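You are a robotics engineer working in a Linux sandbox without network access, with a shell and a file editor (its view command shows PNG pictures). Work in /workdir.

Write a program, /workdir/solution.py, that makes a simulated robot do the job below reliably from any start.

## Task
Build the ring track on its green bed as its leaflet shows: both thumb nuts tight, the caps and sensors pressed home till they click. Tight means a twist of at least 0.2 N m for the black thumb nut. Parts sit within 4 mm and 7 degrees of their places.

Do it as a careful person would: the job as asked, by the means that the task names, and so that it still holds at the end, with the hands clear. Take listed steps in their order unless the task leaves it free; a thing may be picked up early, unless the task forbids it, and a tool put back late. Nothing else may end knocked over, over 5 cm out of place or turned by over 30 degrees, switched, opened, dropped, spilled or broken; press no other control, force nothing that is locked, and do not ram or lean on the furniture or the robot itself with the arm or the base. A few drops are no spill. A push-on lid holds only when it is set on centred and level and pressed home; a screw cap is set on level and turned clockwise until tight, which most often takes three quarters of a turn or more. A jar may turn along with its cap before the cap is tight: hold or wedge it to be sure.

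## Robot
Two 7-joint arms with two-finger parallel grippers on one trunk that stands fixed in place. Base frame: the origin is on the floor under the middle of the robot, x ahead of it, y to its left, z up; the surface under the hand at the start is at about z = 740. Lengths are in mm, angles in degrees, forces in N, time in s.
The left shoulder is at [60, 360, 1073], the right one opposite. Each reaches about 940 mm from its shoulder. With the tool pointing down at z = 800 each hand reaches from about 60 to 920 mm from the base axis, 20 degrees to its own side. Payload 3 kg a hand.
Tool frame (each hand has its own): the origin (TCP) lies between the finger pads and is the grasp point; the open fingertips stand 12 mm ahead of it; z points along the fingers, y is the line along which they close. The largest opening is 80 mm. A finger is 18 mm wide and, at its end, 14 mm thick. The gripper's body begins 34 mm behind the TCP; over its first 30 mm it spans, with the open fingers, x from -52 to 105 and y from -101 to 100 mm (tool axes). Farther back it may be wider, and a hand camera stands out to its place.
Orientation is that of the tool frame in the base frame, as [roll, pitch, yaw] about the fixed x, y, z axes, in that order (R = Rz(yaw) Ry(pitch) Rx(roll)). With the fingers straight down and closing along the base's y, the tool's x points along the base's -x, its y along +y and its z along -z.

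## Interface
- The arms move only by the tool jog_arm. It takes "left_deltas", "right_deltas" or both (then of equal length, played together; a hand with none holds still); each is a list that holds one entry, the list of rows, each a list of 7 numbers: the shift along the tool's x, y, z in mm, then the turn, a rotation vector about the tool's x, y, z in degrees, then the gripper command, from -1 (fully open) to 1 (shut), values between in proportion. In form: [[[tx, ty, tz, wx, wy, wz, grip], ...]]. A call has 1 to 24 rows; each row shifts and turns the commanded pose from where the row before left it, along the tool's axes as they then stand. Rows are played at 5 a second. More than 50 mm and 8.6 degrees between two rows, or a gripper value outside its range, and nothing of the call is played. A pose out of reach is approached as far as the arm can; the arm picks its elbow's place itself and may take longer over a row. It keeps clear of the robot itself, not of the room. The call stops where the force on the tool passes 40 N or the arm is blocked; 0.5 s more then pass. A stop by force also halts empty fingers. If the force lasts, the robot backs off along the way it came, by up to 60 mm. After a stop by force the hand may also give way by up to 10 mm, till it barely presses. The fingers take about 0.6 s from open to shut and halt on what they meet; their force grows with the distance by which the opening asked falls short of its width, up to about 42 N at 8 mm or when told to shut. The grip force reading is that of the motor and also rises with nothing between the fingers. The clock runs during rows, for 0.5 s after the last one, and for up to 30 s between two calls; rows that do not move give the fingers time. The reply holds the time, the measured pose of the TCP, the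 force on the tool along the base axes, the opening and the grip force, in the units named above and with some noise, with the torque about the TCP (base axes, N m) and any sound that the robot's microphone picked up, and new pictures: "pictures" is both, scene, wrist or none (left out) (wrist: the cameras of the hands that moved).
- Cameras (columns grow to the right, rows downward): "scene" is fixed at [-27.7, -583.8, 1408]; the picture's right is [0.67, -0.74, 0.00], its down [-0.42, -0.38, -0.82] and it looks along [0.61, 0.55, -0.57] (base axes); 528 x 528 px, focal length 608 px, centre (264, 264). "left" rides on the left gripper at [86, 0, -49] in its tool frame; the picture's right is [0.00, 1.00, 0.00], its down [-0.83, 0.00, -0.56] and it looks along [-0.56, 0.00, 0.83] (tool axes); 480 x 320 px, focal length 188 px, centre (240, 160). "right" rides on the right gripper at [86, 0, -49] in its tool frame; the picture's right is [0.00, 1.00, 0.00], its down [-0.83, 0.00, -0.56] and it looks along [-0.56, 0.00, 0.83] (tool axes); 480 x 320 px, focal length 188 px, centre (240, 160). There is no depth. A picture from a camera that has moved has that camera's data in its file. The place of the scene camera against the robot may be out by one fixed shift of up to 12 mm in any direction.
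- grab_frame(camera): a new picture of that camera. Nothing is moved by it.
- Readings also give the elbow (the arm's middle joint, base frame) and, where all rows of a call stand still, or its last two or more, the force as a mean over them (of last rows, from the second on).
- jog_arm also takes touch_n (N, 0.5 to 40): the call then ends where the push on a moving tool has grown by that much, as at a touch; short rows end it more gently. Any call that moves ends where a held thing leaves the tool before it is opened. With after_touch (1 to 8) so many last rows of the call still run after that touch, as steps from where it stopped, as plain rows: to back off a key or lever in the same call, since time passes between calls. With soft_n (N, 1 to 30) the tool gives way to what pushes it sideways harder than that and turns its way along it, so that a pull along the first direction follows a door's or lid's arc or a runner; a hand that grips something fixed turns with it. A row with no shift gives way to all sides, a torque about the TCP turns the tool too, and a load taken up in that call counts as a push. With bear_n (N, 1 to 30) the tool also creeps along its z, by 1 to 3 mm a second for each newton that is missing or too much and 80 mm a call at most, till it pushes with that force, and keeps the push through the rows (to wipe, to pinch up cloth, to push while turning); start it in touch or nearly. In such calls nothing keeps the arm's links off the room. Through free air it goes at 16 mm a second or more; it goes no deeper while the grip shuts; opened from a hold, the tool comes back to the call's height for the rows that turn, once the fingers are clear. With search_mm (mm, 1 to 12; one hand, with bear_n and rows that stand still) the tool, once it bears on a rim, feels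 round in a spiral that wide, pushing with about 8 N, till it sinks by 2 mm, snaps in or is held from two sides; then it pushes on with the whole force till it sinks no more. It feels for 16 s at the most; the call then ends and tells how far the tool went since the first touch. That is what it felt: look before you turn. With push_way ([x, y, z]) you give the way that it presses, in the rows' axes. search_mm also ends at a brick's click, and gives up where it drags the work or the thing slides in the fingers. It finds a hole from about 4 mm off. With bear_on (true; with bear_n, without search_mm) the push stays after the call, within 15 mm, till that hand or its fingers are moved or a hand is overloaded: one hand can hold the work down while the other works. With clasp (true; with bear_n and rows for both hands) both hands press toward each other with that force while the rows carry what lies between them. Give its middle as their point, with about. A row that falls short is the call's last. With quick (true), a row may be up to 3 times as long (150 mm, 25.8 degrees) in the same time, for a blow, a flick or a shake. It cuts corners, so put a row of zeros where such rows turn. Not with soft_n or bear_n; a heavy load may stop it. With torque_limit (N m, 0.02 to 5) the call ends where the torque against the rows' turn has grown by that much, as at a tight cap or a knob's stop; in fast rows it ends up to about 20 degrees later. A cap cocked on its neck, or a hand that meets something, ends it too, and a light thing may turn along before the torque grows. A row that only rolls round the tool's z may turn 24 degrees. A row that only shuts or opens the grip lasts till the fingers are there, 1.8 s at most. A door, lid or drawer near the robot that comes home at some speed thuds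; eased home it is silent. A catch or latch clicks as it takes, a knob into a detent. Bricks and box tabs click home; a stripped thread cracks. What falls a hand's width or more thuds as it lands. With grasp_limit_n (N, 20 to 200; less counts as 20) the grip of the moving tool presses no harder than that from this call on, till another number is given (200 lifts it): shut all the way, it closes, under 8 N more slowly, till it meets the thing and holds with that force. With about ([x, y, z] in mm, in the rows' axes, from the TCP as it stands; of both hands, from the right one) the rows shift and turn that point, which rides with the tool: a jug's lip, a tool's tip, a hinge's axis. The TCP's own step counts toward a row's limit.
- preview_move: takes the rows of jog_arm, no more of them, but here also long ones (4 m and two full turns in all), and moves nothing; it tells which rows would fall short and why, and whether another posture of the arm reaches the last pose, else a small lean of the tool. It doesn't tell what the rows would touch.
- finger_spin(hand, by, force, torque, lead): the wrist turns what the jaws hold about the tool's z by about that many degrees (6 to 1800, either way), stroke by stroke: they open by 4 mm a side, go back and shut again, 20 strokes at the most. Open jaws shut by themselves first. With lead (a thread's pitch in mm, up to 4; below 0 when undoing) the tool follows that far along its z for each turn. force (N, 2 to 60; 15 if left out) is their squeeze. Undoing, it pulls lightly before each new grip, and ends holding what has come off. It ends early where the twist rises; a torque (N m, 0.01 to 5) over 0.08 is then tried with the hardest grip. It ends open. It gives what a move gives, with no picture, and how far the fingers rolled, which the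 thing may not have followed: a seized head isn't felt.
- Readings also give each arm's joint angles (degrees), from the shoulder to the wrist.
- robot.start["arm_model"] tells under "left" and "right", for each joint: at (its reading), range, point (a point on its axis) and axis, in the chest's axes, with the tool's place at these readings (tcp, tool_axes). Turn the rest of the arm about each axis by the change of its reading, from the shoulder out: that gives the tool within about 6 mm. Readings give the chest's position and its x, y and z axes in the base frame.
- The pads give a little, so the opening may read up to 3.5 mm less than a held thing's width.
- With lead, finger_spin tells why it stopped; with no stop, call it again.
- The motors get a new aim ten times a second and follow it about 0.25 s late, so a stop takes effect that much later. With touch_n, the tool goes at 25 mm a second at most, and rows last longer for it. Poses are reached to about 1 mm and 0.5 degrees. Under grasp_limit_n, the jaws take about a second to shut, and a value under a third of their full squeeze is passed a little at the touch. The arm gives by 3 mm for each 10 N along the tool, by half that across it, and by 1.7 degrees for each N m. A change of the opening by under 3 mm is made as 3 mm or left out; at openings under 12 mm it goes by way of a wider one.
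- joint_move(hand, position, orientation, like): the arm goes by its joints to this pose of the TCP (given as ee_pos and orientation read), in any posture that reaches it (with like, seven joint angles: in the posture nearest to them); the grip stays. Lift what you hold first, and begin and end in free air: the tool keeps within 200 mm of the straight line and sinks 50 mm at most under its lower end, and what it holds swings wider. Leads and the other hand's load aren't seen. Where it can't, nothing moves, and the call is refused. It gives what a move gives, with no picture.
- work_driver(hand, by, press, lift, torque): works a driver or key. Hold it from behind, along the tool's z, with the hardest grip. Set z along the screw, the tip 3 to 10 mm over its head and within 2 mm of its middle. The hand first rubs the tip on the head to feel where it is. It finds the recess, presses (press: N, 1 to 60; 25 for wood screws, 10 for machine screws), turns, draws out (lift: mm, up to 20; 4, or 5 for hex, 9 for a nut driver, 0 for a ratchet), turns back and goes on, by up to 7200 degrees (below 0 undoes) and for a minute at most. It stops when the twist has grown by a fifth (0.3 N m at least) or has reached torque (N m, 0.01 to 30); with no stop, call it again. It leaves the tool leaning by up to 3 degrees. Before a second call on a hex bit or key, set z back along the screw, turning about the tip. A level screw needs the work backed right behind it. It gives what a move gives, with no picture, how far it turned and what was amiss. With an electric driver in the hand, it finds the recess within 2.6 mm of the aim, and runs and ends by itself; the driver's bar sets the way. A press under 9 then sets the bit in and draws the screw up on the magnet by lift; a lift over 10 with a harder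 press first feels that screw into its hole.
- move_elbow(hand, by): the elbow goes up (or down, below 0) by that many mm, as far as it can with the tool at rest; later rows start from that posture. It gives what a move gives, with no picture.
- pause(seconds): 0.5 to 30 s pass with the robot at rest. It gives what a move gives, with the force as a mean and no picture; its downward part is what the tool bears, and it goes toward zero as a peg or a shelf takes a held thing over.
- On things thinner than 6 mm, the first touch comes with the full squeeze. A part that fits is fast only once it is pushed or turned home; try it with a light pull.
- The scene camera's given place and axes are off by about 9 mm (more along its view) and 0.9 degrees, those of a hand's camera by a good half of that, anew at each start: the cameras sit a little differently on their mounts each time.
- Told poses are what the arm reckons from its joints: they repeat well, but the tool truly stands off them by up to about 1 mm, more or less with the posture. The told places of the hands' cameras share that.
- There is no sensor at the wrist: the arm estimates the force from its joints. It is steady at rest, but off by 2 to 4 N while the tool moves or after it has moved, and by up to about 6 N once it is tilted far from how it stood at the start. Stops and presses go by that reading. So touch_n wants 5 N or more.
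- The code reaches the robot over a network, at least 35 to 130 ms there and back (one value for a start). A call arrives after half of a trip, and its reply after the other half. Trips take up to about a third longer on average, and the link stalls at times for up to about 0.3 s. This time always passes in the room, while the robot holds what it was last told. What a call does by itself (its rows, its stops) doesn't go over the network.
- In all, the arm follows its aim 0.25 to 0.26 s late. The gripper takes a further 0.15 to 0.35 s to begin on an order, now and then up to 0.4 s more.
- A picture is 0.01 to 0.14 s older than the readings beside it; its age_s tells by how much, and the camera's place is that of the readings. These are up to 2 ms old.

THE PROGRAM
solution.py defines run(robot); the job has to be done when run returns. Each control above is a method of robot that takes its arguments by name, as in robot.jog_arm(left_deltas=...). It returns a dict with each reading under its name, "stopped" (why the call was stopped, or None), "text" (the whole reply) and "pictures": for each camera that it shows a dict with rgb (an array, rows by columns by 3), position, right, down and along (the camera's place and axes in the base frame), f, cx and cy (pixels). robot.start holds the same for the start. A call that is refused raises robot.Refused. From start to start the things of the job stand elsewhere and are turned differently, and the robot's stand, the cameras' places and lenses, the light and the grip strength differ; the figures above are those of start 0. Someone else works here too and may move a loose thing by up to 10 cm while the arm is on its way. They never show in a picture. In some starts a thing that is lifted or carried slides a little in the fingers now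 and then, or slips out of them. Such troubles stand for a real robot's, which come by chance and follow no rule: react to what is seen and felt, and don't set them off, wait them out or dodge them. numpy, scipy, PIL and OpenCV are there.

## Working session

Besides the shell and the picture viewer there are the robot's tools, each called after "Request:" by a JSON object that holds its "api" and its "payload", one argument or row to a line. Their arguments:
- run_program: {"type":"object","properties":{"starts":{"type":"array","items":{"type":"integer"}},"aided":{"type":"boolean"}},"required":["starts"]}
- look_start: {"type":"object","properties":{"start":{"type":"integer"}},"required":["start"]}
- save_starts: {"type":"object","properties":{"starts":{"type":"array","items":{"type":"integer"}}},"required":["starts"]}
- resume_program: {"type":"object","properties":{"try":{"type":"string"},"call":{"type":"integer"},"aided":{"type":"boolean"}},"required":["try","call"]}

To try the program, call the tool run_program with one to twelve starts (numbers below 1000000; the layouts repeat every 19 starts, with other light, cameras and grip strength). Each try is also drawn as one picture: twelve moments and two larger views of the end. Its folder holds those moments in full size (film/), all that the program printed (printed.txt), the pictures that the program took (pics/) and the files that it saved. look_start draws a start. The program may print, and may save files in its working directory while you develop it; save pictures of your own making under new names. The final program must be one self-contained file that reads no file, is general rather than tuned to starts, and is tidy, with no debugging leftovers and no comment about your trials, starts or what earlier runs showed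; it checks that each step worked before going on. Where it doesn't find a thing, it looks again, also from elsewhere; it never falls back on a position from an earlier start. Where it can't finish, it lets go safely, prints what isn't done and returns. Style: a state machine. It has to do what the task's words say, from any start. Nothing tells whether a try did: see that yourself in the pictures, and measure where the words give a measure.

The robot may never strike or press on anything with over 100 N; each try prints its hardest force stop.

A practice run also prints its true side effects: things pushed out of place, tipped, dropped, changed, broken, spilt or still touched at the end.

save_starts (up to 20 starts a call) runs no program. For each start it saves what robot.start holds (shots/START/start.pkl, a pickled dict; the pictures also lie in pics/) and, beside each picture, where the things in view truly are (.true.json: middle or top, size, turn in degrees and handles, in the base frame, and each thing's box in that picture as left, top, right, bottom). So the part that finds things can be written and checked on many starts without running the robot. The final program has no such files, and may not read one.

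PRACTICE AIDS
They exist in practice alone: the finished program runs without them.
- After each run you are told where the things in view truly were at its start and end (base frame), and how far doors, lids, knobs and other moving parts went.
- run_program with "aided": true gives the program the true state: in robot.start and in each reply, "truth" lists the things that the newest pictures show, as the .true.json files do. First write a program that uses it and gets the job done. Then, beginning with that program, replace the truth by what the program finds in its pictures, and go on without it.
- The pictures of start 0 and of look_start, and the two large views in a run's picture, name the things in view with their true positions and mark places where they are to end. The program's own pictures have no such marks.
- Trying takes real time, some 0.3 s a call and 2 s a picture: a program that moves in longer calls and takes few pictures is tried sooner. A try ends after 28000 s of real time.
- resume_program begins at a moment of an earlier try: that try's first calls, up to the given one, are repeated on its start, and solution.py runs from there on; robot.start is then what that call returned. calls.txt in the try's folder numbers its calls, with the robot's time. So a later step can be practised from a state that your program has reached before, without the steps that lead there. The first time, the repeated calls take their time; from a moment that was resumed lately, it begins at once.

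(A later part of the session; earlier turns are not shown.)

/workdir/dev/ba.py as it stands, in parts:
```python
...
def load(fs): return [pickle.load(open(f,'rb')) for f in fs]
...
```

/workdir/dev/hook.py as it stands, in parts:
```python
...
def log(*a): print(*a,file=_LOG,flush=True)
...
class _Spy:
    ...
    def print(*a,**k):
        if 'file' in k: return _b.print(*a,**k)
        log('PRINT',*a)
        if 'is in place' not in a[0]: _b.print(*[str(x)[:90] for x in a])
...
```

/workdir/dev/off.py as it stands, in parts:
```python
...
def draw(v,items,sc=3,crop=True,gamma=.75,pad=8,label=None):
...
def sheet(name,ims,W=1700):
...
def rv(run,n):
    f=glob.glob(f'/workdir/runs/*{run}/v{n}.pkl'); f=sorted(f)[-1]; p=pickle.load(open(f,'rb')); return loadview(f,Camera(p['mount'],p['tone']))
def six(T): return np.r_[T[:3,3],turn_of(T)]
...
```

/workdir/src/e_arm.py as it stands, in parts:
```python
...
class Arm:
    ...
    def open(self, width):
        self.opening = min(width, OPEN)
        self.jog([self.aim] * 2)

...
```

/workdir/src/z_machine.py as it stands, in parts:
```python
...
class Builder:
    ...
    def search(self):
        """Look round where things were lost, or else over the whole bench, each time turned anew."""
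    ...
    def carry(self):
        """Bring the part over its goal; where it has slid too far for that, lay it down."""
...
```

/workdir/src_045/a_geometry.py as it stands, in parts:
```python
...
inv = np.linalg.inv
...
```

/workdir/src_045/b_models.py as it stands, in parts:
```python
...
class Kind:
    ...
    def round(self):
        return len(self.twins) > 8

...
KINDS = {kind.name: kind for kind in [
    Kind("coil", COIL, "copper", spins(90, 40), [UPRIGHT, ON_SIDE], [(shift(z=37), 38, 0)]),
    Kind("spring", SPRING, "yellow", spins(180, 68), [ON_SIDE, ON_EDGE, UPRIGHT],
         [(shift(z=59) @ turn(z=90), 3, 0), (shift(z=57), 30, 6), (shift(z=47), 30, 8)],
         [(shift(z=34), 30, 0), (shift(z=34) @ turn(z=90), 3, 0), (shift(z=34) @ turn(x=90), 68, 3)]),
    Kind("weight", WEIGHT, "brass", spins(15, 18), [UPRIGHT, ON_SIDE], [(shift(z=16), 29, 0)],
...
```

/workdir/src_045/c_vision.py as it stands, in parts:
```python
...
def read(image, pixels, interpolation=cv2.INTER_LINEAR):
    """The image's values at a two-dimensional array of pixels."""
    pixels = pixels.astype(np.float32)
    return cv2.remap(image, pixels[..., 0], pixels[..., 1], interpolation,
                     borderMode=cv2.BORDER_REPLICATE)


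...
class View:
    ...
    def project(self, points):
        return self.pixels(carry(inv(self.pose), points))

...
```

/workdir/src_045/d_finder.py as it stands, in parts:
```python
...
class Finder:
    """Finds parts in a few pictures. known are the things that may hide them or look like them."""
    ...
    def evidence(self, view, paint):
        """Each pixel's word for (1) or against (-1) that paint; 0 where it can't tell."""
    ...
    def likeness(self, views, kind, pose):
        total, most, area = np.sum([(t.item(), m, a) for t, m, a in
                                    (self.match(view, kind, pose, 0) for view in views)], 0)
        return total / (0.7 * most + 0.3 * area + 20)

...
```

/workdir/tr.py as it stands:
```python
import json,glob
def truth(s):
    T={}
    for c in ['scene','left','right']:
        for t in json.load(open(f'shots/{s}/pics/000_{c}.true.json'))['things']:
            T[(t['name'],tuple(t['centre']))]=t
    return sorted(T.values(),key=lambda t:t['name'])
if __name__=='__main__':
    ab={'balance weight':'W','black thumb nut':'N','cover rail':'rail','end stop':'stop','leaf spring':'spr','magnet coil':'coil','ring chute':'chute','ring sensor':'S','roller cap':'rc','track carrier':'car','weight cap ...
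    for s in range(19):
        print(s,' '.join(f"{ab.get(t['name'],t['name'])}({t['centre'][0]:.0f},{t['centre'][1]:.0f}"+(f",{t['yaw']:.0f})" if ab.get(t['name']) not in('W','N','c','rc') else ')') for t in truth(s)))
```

```bash
cd /workdir && cat dev/t_inhand.py dev/slides.py dev/off.py dev/rec.py | cut -c1-260; n=$(grep -n "STATE insert left sensor call 456" runs/048_start196/log.txt | head -1 | cut -d: -f1); sed -n "$n,+12p" runs/048_start196/log.txt | cut -c1-150
```

```text
# offline test of in_hand: false alarms with the true grip, and recovery from made-up slides
exec(open('/workdir/dev/off.py').read())
DOUBT=float(os.environ.get("D",.04))
def cases(pats):
    for d in sorted(d for p in pats for d in glob.glob(f'runs/{p}*')):
        R=pickle.load(open(d+'/rec.pkl','rb')); first=None
        for l in open(d+'/log.txt'):
            if l.startswith(('STATE choose','STATE search')): S=pickle.load(open(f'{d}/state{l.split()[-1]}.pkl','rb'))
            if l.startswith('STATE'): st=l.split()[1]; nth=0
            if l.startswith('plan'): k=KINDS[l.split()[1]]; uv=np.array(re.findall(r'\[([^\]]*)\]',l)[0].split(),float); first=None; final='final' in l
            if l.startswith('   view'): vw=l.split()[1]
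            if l.startswith('inhand'):
                A=[np.array(x.split(),float) for x in re.findall(r'\[([^\]]*)\]',l)]; v=rv(d.split('/')[-1],vw)
                res=inv(v.tool)@[T for m,kk,T in R if m==vw and kk==k.name][0]; nth+=1
                if first is None: first=inv(nudge(A[0]))@res
                known=[Thing(KINDS[a],T) for a,T in S['fast']+S['loose']]; known=[t for t in known if not(t.kind is k and norm(carry(inv(S['bed']),t.middle)-uv)<3)]
                if final and not(d.endswith('2_start114') and 253<=int(vw)<=260) and not (d.endswith('19_start99') and 125<=int(vw)<=127): yield d[5:]+' v'+vw,st,nth,k,v,first,known
def err(k,a,b):
    P=np.array([k.shape.middle,[0,0,0]]+([[40,0,0],[-40,0,0]] if k.long else [])); e=carry(inv(b)@a,P)-P; return max(norm(e[:,:2],axis=1).max(),np.abs(e[:,2]).max()/2)
def one(c):
    name,st,nth,k,v,first,known=c; F=Finder([v],known); rng=np.random.default_rng(int(name.split('v')[-1]))
    s,p=F.in_hand(k,first,first,.25 if nth==3 else DOUBT); e0=err(k,p,first); ref=p if e0<2.5 else first; e1=None
    if nth<3:
        sl=np.r_[unit(-v.tool[2,:3]*(1,0,1))*rng.uniform(2,8)+rng.uniform(-1,1,3)*(1,0,1),0,rng.uniform(-8,8)*(rng.random()<.5),0]; h=inv(nudge(sl))@ref
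        e1=err(k,F.in_hand(k,h,h,DOUBT)[1],ref)
    return name,k.name,st,nth,s,e0,e1,(sl if nth<3 else None)
if __name__=='__main__':
    import multiprocessing as mp
    C=list(cases(sys.argv[1:]))
    def f(i): return one(C[i])
    with mp.get_context('fork').Pool(2) as P: O=P.map(f,range(len(C)))
    for k in KINDS:
        o=[x for x in O if x[1]==k]
        if o: e0=np.array([x[5] for x in o]); e1=np.array([x[6] for x in o if x[6] is not None]); print(f'{k:8} n{len(o)} sure {np.median([x[4] for x in o]):.2f} still: med {np.median(e0):.1f} >2.5: {(e0>2.5).sum()} | slid: n{len(e1)} med {np.median(e1):.1f} >
import sys,re,glob,numpy as np
for d in sorted(glob.glob(f'/workdir/runs/{sys.argv[1]}*')):
    st='';vw=''
    for l in open(d+'/log.txt'):
        if l.startswith('STATE'): st=l.strip()[6:]
        if l.startswith('plan'): k=l.split()[1]
        if l.startswith('   view'): vw=l.split()[1]
        if l.startswith('inhand'):
            A=[np.array(x.split(),float) for x in re.findall(r'\[([^\]]*)\]',l)]; s=float(l.split()[1])
            if np.abs(A[0][:3]).max()>1.6 or np.abs(A[0][3:]).max()>2.5 or s<.45 or (len(A)>2 and np.abs(A[2]).max()>2): print(d[-8:],'v'+vw,k,'|',st,'|',re.sub(r' +',' ',l.strip()[7:]))
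import os; os.environ['OMP_NUM_THREADS']='1'; os.environ['OPENBLAS_NUM_THREADS']='1'
import glob,pickle,sys,time,json
for f in sorted(glob.glob('/workdir/src/[a-y]_*.py')): exec(compile(open(f).read(),f,'exec'))
sys.path.insert(0,'/workdir'); os.chdir('/workdir')
from tr import truth
np.set_printoptions(suppress=True,linewidth=170,precision=2)
MOUNT=np.eye(4); MOUNT[:3,:3]=Rotation.from_euler('xyz',[-34.2,0,90],degrees=True).as_matrix(); MOUNT[:3,3]=[86,0,-49]
def loadview(f,cam):
    p=pickle.load(open(f,'rb')); T=np.eye(4); T[:3,:3]=p['tR']; T[:3,3]=p['tp']; v=View(p,cam,T,p['w']); v.name=f.split('/')[-1][:-4]; v.truth=p.get('truth'); return v
def true_bed(s):
    sp=max([t for t in truth(s%19) if t['name']=='leaf spring'],key=lambda t:t['centre'][0]); return shift(sp['centre'][0]+22,sp['centre'][1]+180,740)@turn(z=-90)
def draw(v,items,sc=3,crop=True,gamma=.75,pad=8,label=None):
    im=(255*(v.rgb[:,:,::-1]/255.)**gamma).astype(np.uint8); im=cv2.resize(im,None,fx=sc,fy=sc,interpolation=cv2.INTER_CUBIC); U=[np.zeros((0,2))]
    for shape,T in items:
        i,u,n,w=v.edge_points(shape,inv(v.pose)@T); U.append(u)
        for q in (u+.5)*sc-.5: cv2.circle(im,tuple((q*16).astype(int)),8,(255,0,255),-1,cv2.LINE_AA,4)
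    U=np.vstack(U)
    if crop and len(U):
        a=(np.maximum(U.min(0)-pad,0)*sc).astype(int); b=((U.max(0)+pad)*sc).astype(int); im=im[a[1]:b[1],a[0]:b[0]]
    im=np.ascontiguousarray(im[::-1,::-1]); cv2.putText(im,v.name if label is None else label,(3,12),0,.45,(0,0,255),1)
    return im
def sheet(name,ims,W=1700):
    rows=[];cur=[]
    for im in ims:
        if cur and sum(c.shape[1] for c in cur)+im.shape[1]>W: rows.append(cur);cur=[]
        cur.append(im[:,:W])
    rows.append(cur); out=[]
    W=max(sum(c.shape[1] for c in r) for r in rows)
    for r in rows:
        h=max(c.shape[0] for c in r); r=np.hstack([cv2.copyMakeBorder(c,0,h-c.shape[0],0,0,0) for c in r]); out.append(cv2.copyMakeBorder(r,0,0,0,W-r.shape[1],0))
    cv2.imwrite(f'/workdir/v/{name}.png',np.vstack(out))
NAMES={'balance weight':'WEIGHT','black thumb nut':'NUT','cover rail':'RAIL','end stop':'STOP','magnet coil':'COIL','ring chute':'CHUTE','track carrier':'CARRIER','weight cap':'CAP','leaf spring':'SPRING','ring sensor':'SENSOR'}
def load006(s,pats=('s?_*','k?0')):
    cal=pickle.load(open('/workdir/dev/cal006.pkl','rb')); cams={k:Camera(cal[s,k][0],cal[s,k][2]) for k in 'lr'}
    fs=[f for p in pats for f in glob.glob(f'/workdir/runs/006_start{s}/{p}.pkl')]
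    V=[loadview(f,cams[f.split('/')[-1][1]]) for f in sorted(fs)]
    return V,cal[s,'r'][1]
def rv(run,n):
    f=glob.glob(f'/workdir/runs/*{run}/v{n}.pkl'); f=sorted(f)[-1]; p=pickle.load(open(f,'rb')); return loadview(f,Camera(p['mount'],p['tone']))
def six(T): return np.r_[T[:3,3],turn_of(T)]
class _R: pass
def load_state(run,call=None):
    fs=sorted(glob.glob(f'/workdir/runs/{run}/state*.pkl'),key=lambda f:int(re.findall(r'\d+',f)[-1]))
    f=[f for f in fs if call is None or int(re.findall(r'\d+',f)[-1])<=call][-1]; st=pickle.load(open(f,'rb'))
    r=_R(); r.start=pickle.load(open('shots/0/start.pkl','rb')); arms=[Arm(r,'left'),Arm(r,'right')]; w=World(st['bed']); steps=leaflet_steps()
    w.fast=[Thing(KINDS[k],T) for k,T in st['fast']]; w.loose=[Thing(KINDS[k],T) for k,T in st['loose']]
    w.clutter=[Thing(fixture('clutter',Shape([block(s[0],s[1],0,22)])),T) for s,T in st['clutter']]
    for i,a in enumerate(arms): a.bed=st['beds'][i]; a.camera=Camera(*st['cams'][i]); a.aim=st['aims'][i]; a.parked=st['parked'][i]
    w.tape=[Thing(KINDS['tape'],w.bed@shift(363,43))]
    for t,f in zip(w.loose,st.get('strayed',[])): t.strayed=f
    for s,d in zip(steps,st['done']): s.done=d
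    return w,arms,steps,Planner(w,arms,steps)
import sys
exec(open('/workdir/dev/off.py').read())
run=sys.argv[1]; a,b=int(sys.argv[2]),int(sys.argv[3]); sc=float(sys.argv[4]) if len(sys.argv)>4 else 3
d=sorted(glob.glob(f'runs/*{run}'))[-1]; R=pickle.load(open(d+'/rec.pkl','rb')); ims=[]
for n in range(a,b+1):
    it={k:(KINDS[k].shape,T) for m,k,T in R if m==str(n)}
    try: v=rv(d.split('/')[-1],n)
    except IndexError: break
    ims.append(draw(v,list(it.values()),sc,crop=bool(it) and len(sys.argv)<6,pad=12))
sheet('rec',ims)
STATE insert left sensor call 456
   #457 jog l t1133 [538.  126.5 906.3] F [-1.4  1.8  0.5] w 14.8
   view 154
inhand 0.43 [ 1.1  0.2 -0.1 -0.  -1.1  0. ] true [ 1.  0. 12.] tilt 1 err [ 2. -0.  0.]
   #458 jog l t1135 [537.  126.  894.2] F [0.9 1.7 0.6] w 14.8
   #459 jog l t1136 [537.1 126.1 894.4] F [1.  1.6 0.5] w 14.8
   view 155
inhand 0.44 [ -0.8  -0.2  -0.4   0.1 -15.2  -0. ] true [ 1.  0. 11.] tilt 0 err [-2. -0.  0.]
base rail 0.55 [ 0.2 -0.2 -0.   0.  -0.   0. ]
seat [537.6 126.2 878.1] shift [-0.3 -0.2 -0. ]
   #460 jog l t1139 [537.4 126.1 887.5] F [ 0.2  1.9 -0.5] w 14.8 touch_n=6 stopped in row 10 (left hand): TOUCH
   #461 jog l t1141 [538.  125.8 887.3] F [-1.2  0.4  8.6] w 14.8 bear_n=8
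   #462 jog l t1158 [538.7 131.3 883.3] F [-3.3  1.1 11. ] w 14.8 bear_n=10 search_mm=3 the left tool went since the first touch: [0.7, 5.2, -4.0]
```

```bash
cd /workdir && python dev/rec.py 048_start196 153 158 5
```

```text
(no output)
```

View /workdir/v/rec.png

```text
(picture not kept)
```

```bash
cd /workdir && grep -n -i -A12 "^SENSOR" src/b_models.py; grep -n "sensor" src/b_models.py src/f_plan.py src/i_planner.py; for d in runs/04[0-8]_*; do grep -H -E "^plan sensor" $d/log.txt | sed 's/log.txt://' | cut -c6-130; done | awk '{print}' | grep -v "leans 0 0" | tail -70
```

```text
58:SENSOR = Shape([rod(11.8, 0, 8, "steel"), rod(16, 8, 28, "orange"), rod(7.7, 28, 33, "dark")])
59-ROLLER = Shape([rod(23.5, 0, 14, "dark"), hole(circle(10), 14)])
60-TAPE = Shape([block(19, 640, -2, -1, "yellow")])
61-LEAFLET = Shape([Solid(box(-210, 210, 0, 190, 0, 1).low, box(-210, 210, 132, 140, 0, 265).high, None)])
62-
63-# The bench that the bed is bolted to: its free top, and the pillar, the back board and the
64-# neighbouring workplace that stand round it.
65-BENCH_LOW, BENCH_HIGH = (-356, -213), (490, 300)
66-SURROUNDS = Shape([box(-600, -375, -20, 500, -50, 700), box(-400, 800, 362, 450, 0, 700),
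67-                   box(520, 800, 125, 400, 0, 280), box(570, 800, -225, 125, 0, 70)])
68-
69-
70-@dataclass(eq=False)
src/b_models.py:175:    Kind("sensor", SENSOR, "orange", spins(15), [ON_SIDE, UPRIGHT],
042_start178/plan sensor [301. -35.   8.] final left cost 31.7 leans 38 52 [ 8.8 -0.  24. ] UNREACHABLE 0s
042_start178/plan sensor [301. -41.   8.] final left cost 31.2 leans 38 52 [ 8.8 -0.  24. ]  0s
046_start179/plan sensor [ 249. -194.    8.] final left cost 16.9 leans 30 60 [ 8.6  0.  24. ]  0s
046_start179/plan sensor [301.  10.   8.] final left cost 16.9 leans 30 60 [ 8.6  0.  24. ]  0s
046_start180/plan sensor [-110. -105.    8.] final left cost 16.4 leans 30 60 [ 8.6  0.  24. ]  1s
046_start180/plan sensor [285.  62.   8.] final right cost 18.3 leans 30 60 [-8.6  0.  24. ]  0s
046_start181/plan sensor [ 319. -127.    8.] final left cost 16.4 leans 30 60 [-8.6 -0.  24. ]  1s
046_start181/plan sensor [ 141. -152.    8.] final left cost 18.9 leans 30 60 [-8.6  0.  24. ]  0s
046_start182/plan sensor [378.   2.   8.] final left cost 17.0 leans 30 60 [ 8.6  0.  24. ]  1s
046_start182/plan sensor [153. 138.   8.] ASIDE to [281.8  24.3] left cost 12.8 leans 10 5 [-6.   3.5 16.5]  7s
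046_start182/plan sensor [286.   7.   8.] final left cost 15.8 leans 30 60 [-8.6  0.  24. ]  0s
046_start183/plan sensor [ 320. -138.    8.] final right cost 15.5 leans 30 60 [ 8.6  0.  24. ]  1s
046_start183/plan sensor [279. -92.   8.] final right cost 15.6 leans 30 60 [-8.6  0.  24. ]  0s
046_start184/plan sensor [229. 131.   8.] final right cost 14.4 leans 30 60 [ 8.6  0.  24. ]  1s
046_start184/plan sensor [-216.   12.    8.] final left cost 20.0 leans 30 60 [-8.6  0.  24. ]  0s
046_start185/plan sensor [-136.   95.    8.] ASIDE to [  84.3 -188.2] left cost 15.9 leans 20 10 [ 4.  -7.  16.5]  6s
046_start185/plan sensor [ 87. 140.   8.] ASIDE to [245.7 -28.2] right cost 23.5 leans 30 33 [-8.6 -0.  30. ]  16s
046_start185/plan sensor [  68. -182.    8.] final left cost 15.3 leans 30 60 [ 8.6 -0.  24. ]  1s
046_start185/plan sensor [260. -19.   8.] final right cost 16.4 leans 30 60 [-8.6 -0.  24. ]  0s
046_start186/plan sensor [290. -88.   8.] final left cost 16.7 leans 30 60 [ 8.6 -0.  24. ]  0s
046_start186/plan sensor [   2. -162.    8.] final left cost 25.7 leans 38 52 [-8.8 -0.  24. ]  0s
046_start187/plan sensor [ 319. -195.    8.] final left cost 15.7 leans 30 60 [-8.6  0.  24. ]  1s
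046_start187/plan sensor [ 105. -109.    8.] final left cost 22.1 leans 30 60 [ 8.6  0.  24. ]  0s
046_start188/plan sensor [278. -15.   8.] final right cost 19.6 leans 30 60 [ 8.6 -0.  24. ]  1s
046_start188/plan sensor [317. -38.   8.] final right cost 22.7 leans 30 60 [ 8.6  0.  24. ]  0s
046_start188/plan sensor [264.  44.   8.] final right cost 14.3 leans 30 60 [-8.6  0.  24. ]  0s
046_start189/plan sensor [ 315. -133.    8.] final left cost 15.3 leans 30 60 [ 8.6 -0.  24. ] UNREACHABLE 0s
046_start189/plan sensor [ 315. -133.    8.] final left cost 15.7 leans 30 60 [-8.6  0.  24. ]  0s
046_start189/plan sensor [-132.   30.    8.] ASIDE to [-210.    -3.5] left cost 21.2 leans 30 30 [ 8.6  0.  10. ]  4s
046_start189/plan sensor [-210.  -22.    8.] final right cost 18.5 leans 30 60 [ 8.6  0.  24. ]  0s
046_start189/plan sensor [-202.  -19.    8.] final right cost 18.5 leans 30 60 [-8.6 -0.  24. ]  0s
046_start189/plan sensor [ 88.  -5. 129.] ASIDE to [-114.3 -131.8] left cost 20.4 leans 2 20 [-8.   0.2 13.1]  8s
046_start189/plan sensor [ -98. -138.    8.] final right cost 20.1 leans 30 60 [-8.6 -0.  24. ]  0s
046_start190/plan sensor [-50.  64.   8.] ASIDE to [ -68.2 -125.7] right cost 17.9 leans 15 0 [-6.5  3.8 16.5]  33s
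046_start190/plan sensor [ -18. -163.    8.] final left cost 16.7 leans 30 60 [-8.6 -0.  24. ]  0s
046_start190/plan sensor [289.  14.   8.] final left cost 30.2 leans 38 52 [ 8.8 -0.  24. ]  0s
047_start182/plan sensor [378.   3.   8.] final left cost 17.1 leans 30 60 [ 8.6  0.  24. ]  1s
047_start182/plan sensor [153. 138.   8.] ASIDE to [281.8  24.3] left cost 12.7 leans 10 5 [-4.9  4.9 16.5]  6s
047_start182/plan sensor [287.   7.   8.] final left cost 15.8 leans 30 60 [ 8.6 -0.  24. ]  0s
047_start188/plan sensor [278. -15.   8.] final right cost 21.4 leans 30 60 [-8.6 -0.  24. ]  0s
047_start188/plan sensor [317. -39.   8.] final right cost 24.0 leans 30 60 [ 8.6  0.  24. ]  0s
048_start191/plan sensor [-105.  -44.    8.] ASIDE to [-218.2 -145.7] left cost 14.9 leans 0 15 [ 5.5 -0.  30. ]  25s
048_start191/plan sensor [360.  49.   8.] final right cost 17.9 leans 30 60 [ 8.6  0.  24. ]  1s
048_start191/plan sensor [-131.  -72.    8.] ASIDE to [-211.8 -154.3] left cost 14.0 leans 0 15 [ 2.8  4.8 16.5]  10s
048_start191/plan sensor [-218. -138.    8.] final left cost 15.9 leans 30 60 [ 8.6 -0.  24. ]  1s
048_start192/plan sensor [ 357. -120.    8.] final left cost 16.4 leans 30 60 [ 8.6 -0.  24. ]  1s
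048_start192/plan sensor [ 308. -192.    8.] final left cost 26.0 leans 38 52 [-8.8 -0.  24. ]  0s
048_start193/plan sensor [354.  54.   8.] final right cost 27.2 leans 30 60 [ 8.6  0.  24. ]  0s
048_start193/plan sensor [295.  11.   8.] final left cost 15.7 leans 30 60 [ 8.6  0.  24. ]  1s
048_start193/plan sensor [-60.  98.   8.] ASIDE to [ -14.3 -151.8] left cost 14.6 leans 10 10 [-1.8  6.7 16.5]  7s
048_start193/plan sensor [   3. -156.    8.] final right cost 18.0 leans 30 60 [ 8.6  0.  24. ]  0s
048_start194/plan sensor [ 306. -110.    8.] final right cost 14.6 leans 30 60 [ 8.6 -0.  24. ]  1s
048_start194/plan sensor [   5. -133.    8.] final right cost 21.3 leans 38 52 [ 8.8 -0.  24. ]  0s
048_start195/plan sensor [149. 123.   8.] ASIDE to [ -35.7 -188.2] left cost 14.8 leans 20 5 [ 7.8  2.1 16.5]  8s
048_start195/plan sensor [ -49. -179.    8.] final left cost 15.0 leans 30 60 [-8.6  0.  24. ]  1s
048_start195/plan sensor [288.  11.   8.] final left cost 16.0 leans 30 60 [ 8.6  0.  24. ]  0s
048_start196/plan sensor [ 109. -120.    8.] final left cost 19.3 leans 30 60 [ 8.6  0.  24. ]  1s
048_start196/plan sensor [  19. -151.    8.] final left cost 19.3 leans 30 60 [-8.6  0.  24. ]  1s
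048_start196/plan sensor [  19. -151.    8.] final left cost 18.6 leans 30 60 [ 8.6 -0.  24. ]  1s
048_start196/plan sensor [  18. -151.    8.] final left cost 18.6 leans 30 60 [-8.6  0.  24. ]  1s
048_start196/plan sensor [-68. -86.   8.] ASIDE to [-100.  -123.5] right cost 16.0 leans 10 5 [ 4.9 -4.9 16.5]  8s
048_start196/plan sensor [106.  65.   8.] ASIDE to [298.2  24.3] right cost 18.7 leans 15 0 [-6.  -7.5 16.5]  49s
048_start196/plan sensor [ -95. -140.    8.] final right cost 17.8 leans 30 60 [ 8.6 -0.  24. ]  0s
048_start197/plan sensor [389. -33.   5.] ASIDE to [ 250.  -163.5] right cost 12.4 leans 3 0 [-6.7 -0.4 10. ]  6s
048_start197/plan sensor [ 245. -184.    8.] final left cost 15.5 leans 30 60 [-8.6  0.  24. ]  1s
048_start197/plan sensor [303. -70.   8.] final left cost 30.0 leans 38 52 [ 8.8 -0.  24. ]  0s
048_start201/plan sensor [379.   5.   8.] final right cost 17.6 leans 30 60 [-8.6 -0.  24. ]  1s
048_start201/plan sensor [379.  56.   8.] final right cost 14.2 leans 30 60 [ 8.6 -0.  24. ]  0s
048_start201/plan sensor [152. 139.   8.] ASIDE to [275.7   1.8] right cost 12.7 leans 10 5 [ 6.7 -1.8 16.5]  7s
048_start201/plan sensor [289.  13.   8.] final right cost 16.0 leans 30 60 [ 8.6  0.  24. ]  0s
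```

```bash
cd /workdir && cat > dev/jumps.py <<'EOF'
import sys,re,glob,numpy as np,collections
n=collections.Counter()
for d in sorted(d for p in sys.argv[1:] for d in glob.glob(f'/workdir/runs/{p}*')):
    st='';vw='';prev=None
    try: L=open(d+'/log.txt')
    except OSError: continue
    for l in L:
        if l.startswith('STATE'): st=l.split()[1]
        if l.startswith('plan'): k=l.split()[1]; prev=None
        if l.startswith('   view'): vw=l.split()[1]
        if l.startswith('inhand'):
            A=[np.array(x.split(),float) for x in re.findall(r'\[([^\]]*)\]',l)]; s=float(l.split()[1]); n[k]+=1
            if len(A)>2 and (np.abs(A[0][:3]).max()>2.4 or np.abs(A[0][3:]).max()>4) and np.abs(A[2]).max()<30:
                print(f'{k:7}',d.split('/')[-1][1:].replace('start',''),'v'+vw,st,s,'d',A[0][[0,2,4]].round(),'truemove',None if prev is None else (A[1]-prev)[[0,2]],'err',A[2][[0,2]],'tilt',re.search(r'tilt (\S+)',l)[1])
            prev=A[1] if len(A)>2 else None
print(n)
EOF
python dev/jumps.py 04[0-8] 03[5-9] | sort | sed 's/  */ /g; s/\.\([] ]\)/\1/g' | head -150
```

```text
Counter({'nut': 455, 'sensor': 401, 'spring': 374, 'weight': 369, 'cap': 291, 'chute': 268, 'carrier': 203, 'coil': 185, 'stop': 185, 'rail': 177})
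carrier 48_197 v94 insert 0.82 d [ 0 6 -0] truemove [0 7] err [-0 -2] tilt 0
chute 35_159 v97 insert 0.76 d [-1 0 7] truemove [ 0 -2] err [ 1 -1] tilt 7
chute 39_171 v21 carry 0.65 d [-0 -6 1] truemove None err [ 1 -12] tilt 177
chute 39_171 v39 carry 0.75 d [ 0 -6 -3] truemove None err [-12 -12] tilt 177
chute 39_171 v57 carry 0.72 d [ 2 -8 -3] truemove None err [-10 -15] tilt 177
chute 39_171 v69 set_down 0.79 d [-0 0 -5] truemove [-2 3] err [-10 -15] tilt 175
chute 39_171 v75 carry 0.7 d [ 0 -6 -4] truemove None err [-11 -12] tilt 177
chute 39_171 v87 set_down 0.8 d [-0 2 -1] truemove [0 4] err [-10 -12] tilt 179
chute 39_171 v93 carry 0.71 d [ 2 -8 -3] truemove None err [-11 -15] tilt 177
chute 42_174 v103 carry 0.82 d [-1 1 -9] truemove None err [-0 1] tilt 10
chute 42_174 v104 set_down 0.78 d [ 0 1 -7] truemove [-9 10] err [-1 1] tilt 9
chute 42_175 v129 carry 0.51 d [-0 2 -1] truemove None err [-4 22] tilt 49
nut 35_162 v121 insert 0.48 d [ 0 4 -0] truemove [0 4] err [ 1 -0] tilt 0
nut 35_164 v107 carry 0.47 d [-0 3 -1] truemove None err [1 1] tilt 0
nut 42_173 v134 set_down 0.38 d [-0 -3 0] truemove [-1 1] err [ 2 -1] tilt 58
nut 42_173 v143 set_down 0.72 d [ -1 0 -24] truemove [0 0] err [-2 -1] tilt 3
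sensor 35_157 v150 carry 0.48 d [-0 -1 8] truemove None err [ 2 -3] tilt 90
sensor 35_157 v157 carry 0.65 d [-3 3 1] truemove None err [-2 2] tilt 90
sensor 35_157 v25 carry 0.85 d [-2 2 -7] truemove None err [-1 1] tilt 90
sensor 35_158 v146 set_down 0.81 d [ -0 1 -15] truemove [0 0] err [-1 -1] tilt 90
sensor 35_158 v160 insert 0.83 d [-2 2 0] truemove [ 0 -1] err [-0 1] tilt 0
sensor 35_159 v142 carry 0.57 d [-0 -0 7] truemove None err [ 3 -2] tilt 90
sensor 35_159 v158 carry 0.78 d [ -0 3 -24] truemove None err [-1 2] tilt 90
sensor 35_159 v165 carry 0.52 d [-4 4 1] truemove None err [-2 3] tilt 90
sensor 35_160 v144 insert 0.82 d [-4 2 0] truemove [ 0 -1] err [-1 1] tilt 0
sensor 35_160 v145 insert 0.83 d [ 3 -2 -0] truemove [0 1] err [ 1 -1] tilt 0
sensor 35_160 v157 carry 0.52 d [0 1 6] truemove None err [2 0] tilt 90
sensor 35_163 v152 set_down 0.86 d [-0 3 -0] truemove [0 1] err [ 1 -1] tilt 91
sensor 35_166 v37 carry 0.73 d [-1 3 0] truemove None err [-2 2] tilt 90
sensor 38_161 v32 set_down 0.76 d [ -0 5 -15] truemove [0 3] err [-1 1] tilt 90
sensor 38_166 v37 carry 0.67 d [-2 3 0] truemove None err [-2 2] tilt 90
sensor 38_169 v148 insert 0.52 d [ 0 0 -6] truemove [0 0] err [-1 0] tilt 3
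sensor 38_170 v132 insert 0.72 d [-3 3 1] truemove [1 1] err [-1 0] tilt 1
sensor 38_172 v204 carry 0.56 d [-4 2 1] truemove None err [-1 1] tilt 90
sensor 42_173 v180 insert 0.81 d [-2 2 1] truemove [1 1] err [-0 0] tilt 1
sensor 42_175 v37 carry 0.78 d [-0 1 -7] truemove None err [1 1] tilt 90
sensor 42_178 v187 insert 0.67 d [-4 3 0] truemove [0 1] err [-2 1] tilt 0
sensor 46_180 v153 insert 0.77 d [-3 2 1] truemove [0 0] err [-1 -0] tilt 1
sensor 46_182 v162 set_down 0.77 d [-0 1 -7] truemove [ 1 -1] err [-1 1] tilt 90
sensor 46_183 v148 insert 0.83 d [-3 2 0] truemove [0 0] err [-1 1] tilt 0
sensor 46_185 v32 carry 0.63 d [-2 3 0] truemove None err [-3 2] tilt 89
sensor 46_186 v165 insert 0.39 d [ 3 -2 1] truemove [0 0] err [ 3 -0] tilt 1
sensor 46_189 v161 insert 0.72 d [-4 4 -7] truemove [ 0 -1] err [-5 1] tilt 1
sensor 46_189 v182 insert 0.84 d [-3 2 0] truemove [-1 0] err [-1 1] tilt 1
sensor 46_190 v163 carry 0.49 d [-4 3 7] truemove None err [-1 0] tilt 90
sensor 46_190 v184 carry 0.65 d [-3 2 -1] truemove None err [-1 1] tilt 90
sensor 46_190 v26 set_down 0.4 d [-0 2 -7] truemove [0 0] err [ 1 -0] tilt 84
sensor 47_182 v142 insert 0.78 d [-4 3 0] truemove [0 1] err [-2 1] tilt 1
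sensor 47_182 v160 set_down 0.77 d [-0 1 -7] truemove [ 0 -1] err [0 1] tilt 90
sensor 47_188 v145 insert 0.38 d [ 3 -2 1] truemove [1 0] err [1 0] tilt 2
sensor 48_193 v153 insert 0.77 d [-3 3 0] truemove [1 0] err [-0 0] tilt 2
sensor 48_195 v25 carry 0.82 d [-0 1 -7] truemove None err [-0 -1] tilt 90
sensor 48_196 v146 carry 0.49 d [-7 4 1] truemove None err [-5 4] tilt 90
sensor 48_196 v155 insert 0.44 d [ -1 -0 -15] truemove [ 0 -1] err [-2 0] tilt 0
sensor 48_196 v165 set_down 0.56 d [-4 4 8] truemove [-1 0] err [-4 3] tilt 106
sensor 48_196 v173 insert 0.48 d [ -0 -0 -15] truemove [1 0] err [-3 0] tilt 0
sensor 48_196 v183 set_down 0.53 d [-4 4 8] truemove [0 0] err [-5 4] tilt 106
sensor 48_196 v190 insert 0.45 d [ -0 -0 -15] truemove [0 0] err [-3 1] tilt 0
sensor 48_196 v192 insert 0.57 d [ 0 -0 15] truemove [-1 0] err [1 0] tilt 14
sensor 48_196 v202 set_down 0.78 d [-0 1 -7] truemove [1 0] err [-1 1] tilt 90
sensor 48_197 v169 carry 0.44 d [-3 2 -0] truemove None err [ 1 -2] tilt 90
sensor 48_197 v176 carry 0.52 d [-0 0 8] truemove None err [ 3 -2] tilt 90
spring 35_161 v68 carry 0.8 d [ 0 4 -7] truemove None err [-1 2] tilt 64
weight 48_197 v63 carry 0.7 d [-4 4 -0] truemove None err [-2 1] tilt 0
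```

```bash
cd /workdir && cat > /tmp/a.py <<'EOF'
exec(open('/workdir/dev/off.py').read())
ims=[]
for run,ns in (('048_start196',(146,153,154,155,172,173)),('046_start186',(165,)),('046_start189',(161,)),('046_start183',(148,)),('048_start197',(176,))):
    R=pickle.load(open(f'runs/{run}/rec.pkl','rb'))
    for n in ns:
        v=rv(run,n); T=[T for m,k,T in R if m==str(n) and k=='sensor'][0]; F=Finder([v],[]); k=KINDS['sensor']
        u=v.project(carry(T,k.shape.corners)); a=(u.min(0)-8).astype(int); b=(u.max(0)+8).astype(int)
        row=[draw(v,[(k.shape,T)],4,False)[::-1,::-1][a[1]*4:b[1]*4,a[0]*4:b[0]*4][::-1,::-1]]
        for p in('orange','dark','steel'):
            e=F.evidence(v,p)[a[1]:b[1],a[0]:b[0]][::-1,::-1]; row.append(cv2.resize(np.dstack([(e*127+128).astype(np.uint8)]*3),None,fx=4,fy=4,interpolation=0))
        ims.append(np.ascontiguousarray(np.hstack(row))); print(run,n,F.likeness([v],k,T),six(inv(v.tool)@T))
sheet('a',ims)
EOF
python /tmp/a.py
```

```text
048_start196 146 0.6775309488444985 [  9.96   0.03  23.32 155.42  -0.01 -90.79]
048_start196 153 0.647739350808501 [  16.19   -0.05   19.72    0.   -119.24   -0.01]
048_start196 154 0.3970597061802779 [  16.91    0.15   19.88    0.   -120.3     0.05]
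048_start196 155 0.5046662961651622 [  10.36   -0.04   23.19   -0.   -135.47   -0.03]
048_start196 172 0.4183091837794031 [ 16.47   0.09  20.2  156.14   0.03 -89.45]
048_start196 173 0.5239761081901049 [  10.13   -0.18   23.48 -166.58   -0.02   68.11]
046_start186 165 -0.286105403425526 [  13.78   -0.02   21.95    0.   -127.98   -0.  ]
046_start189 161 0.6990584262262213 [-23.06  -0.    21.03 150.03  -0.01  99.44]
046_start183 148 0.6403276062182228 [ -19.71    0.05   21.55 -155.95   -0.03  -89.85]
048_start197 176 0.5665835506238492 [ -9.32  -0.43   7.23 135.64  -0.14 118.27]
```

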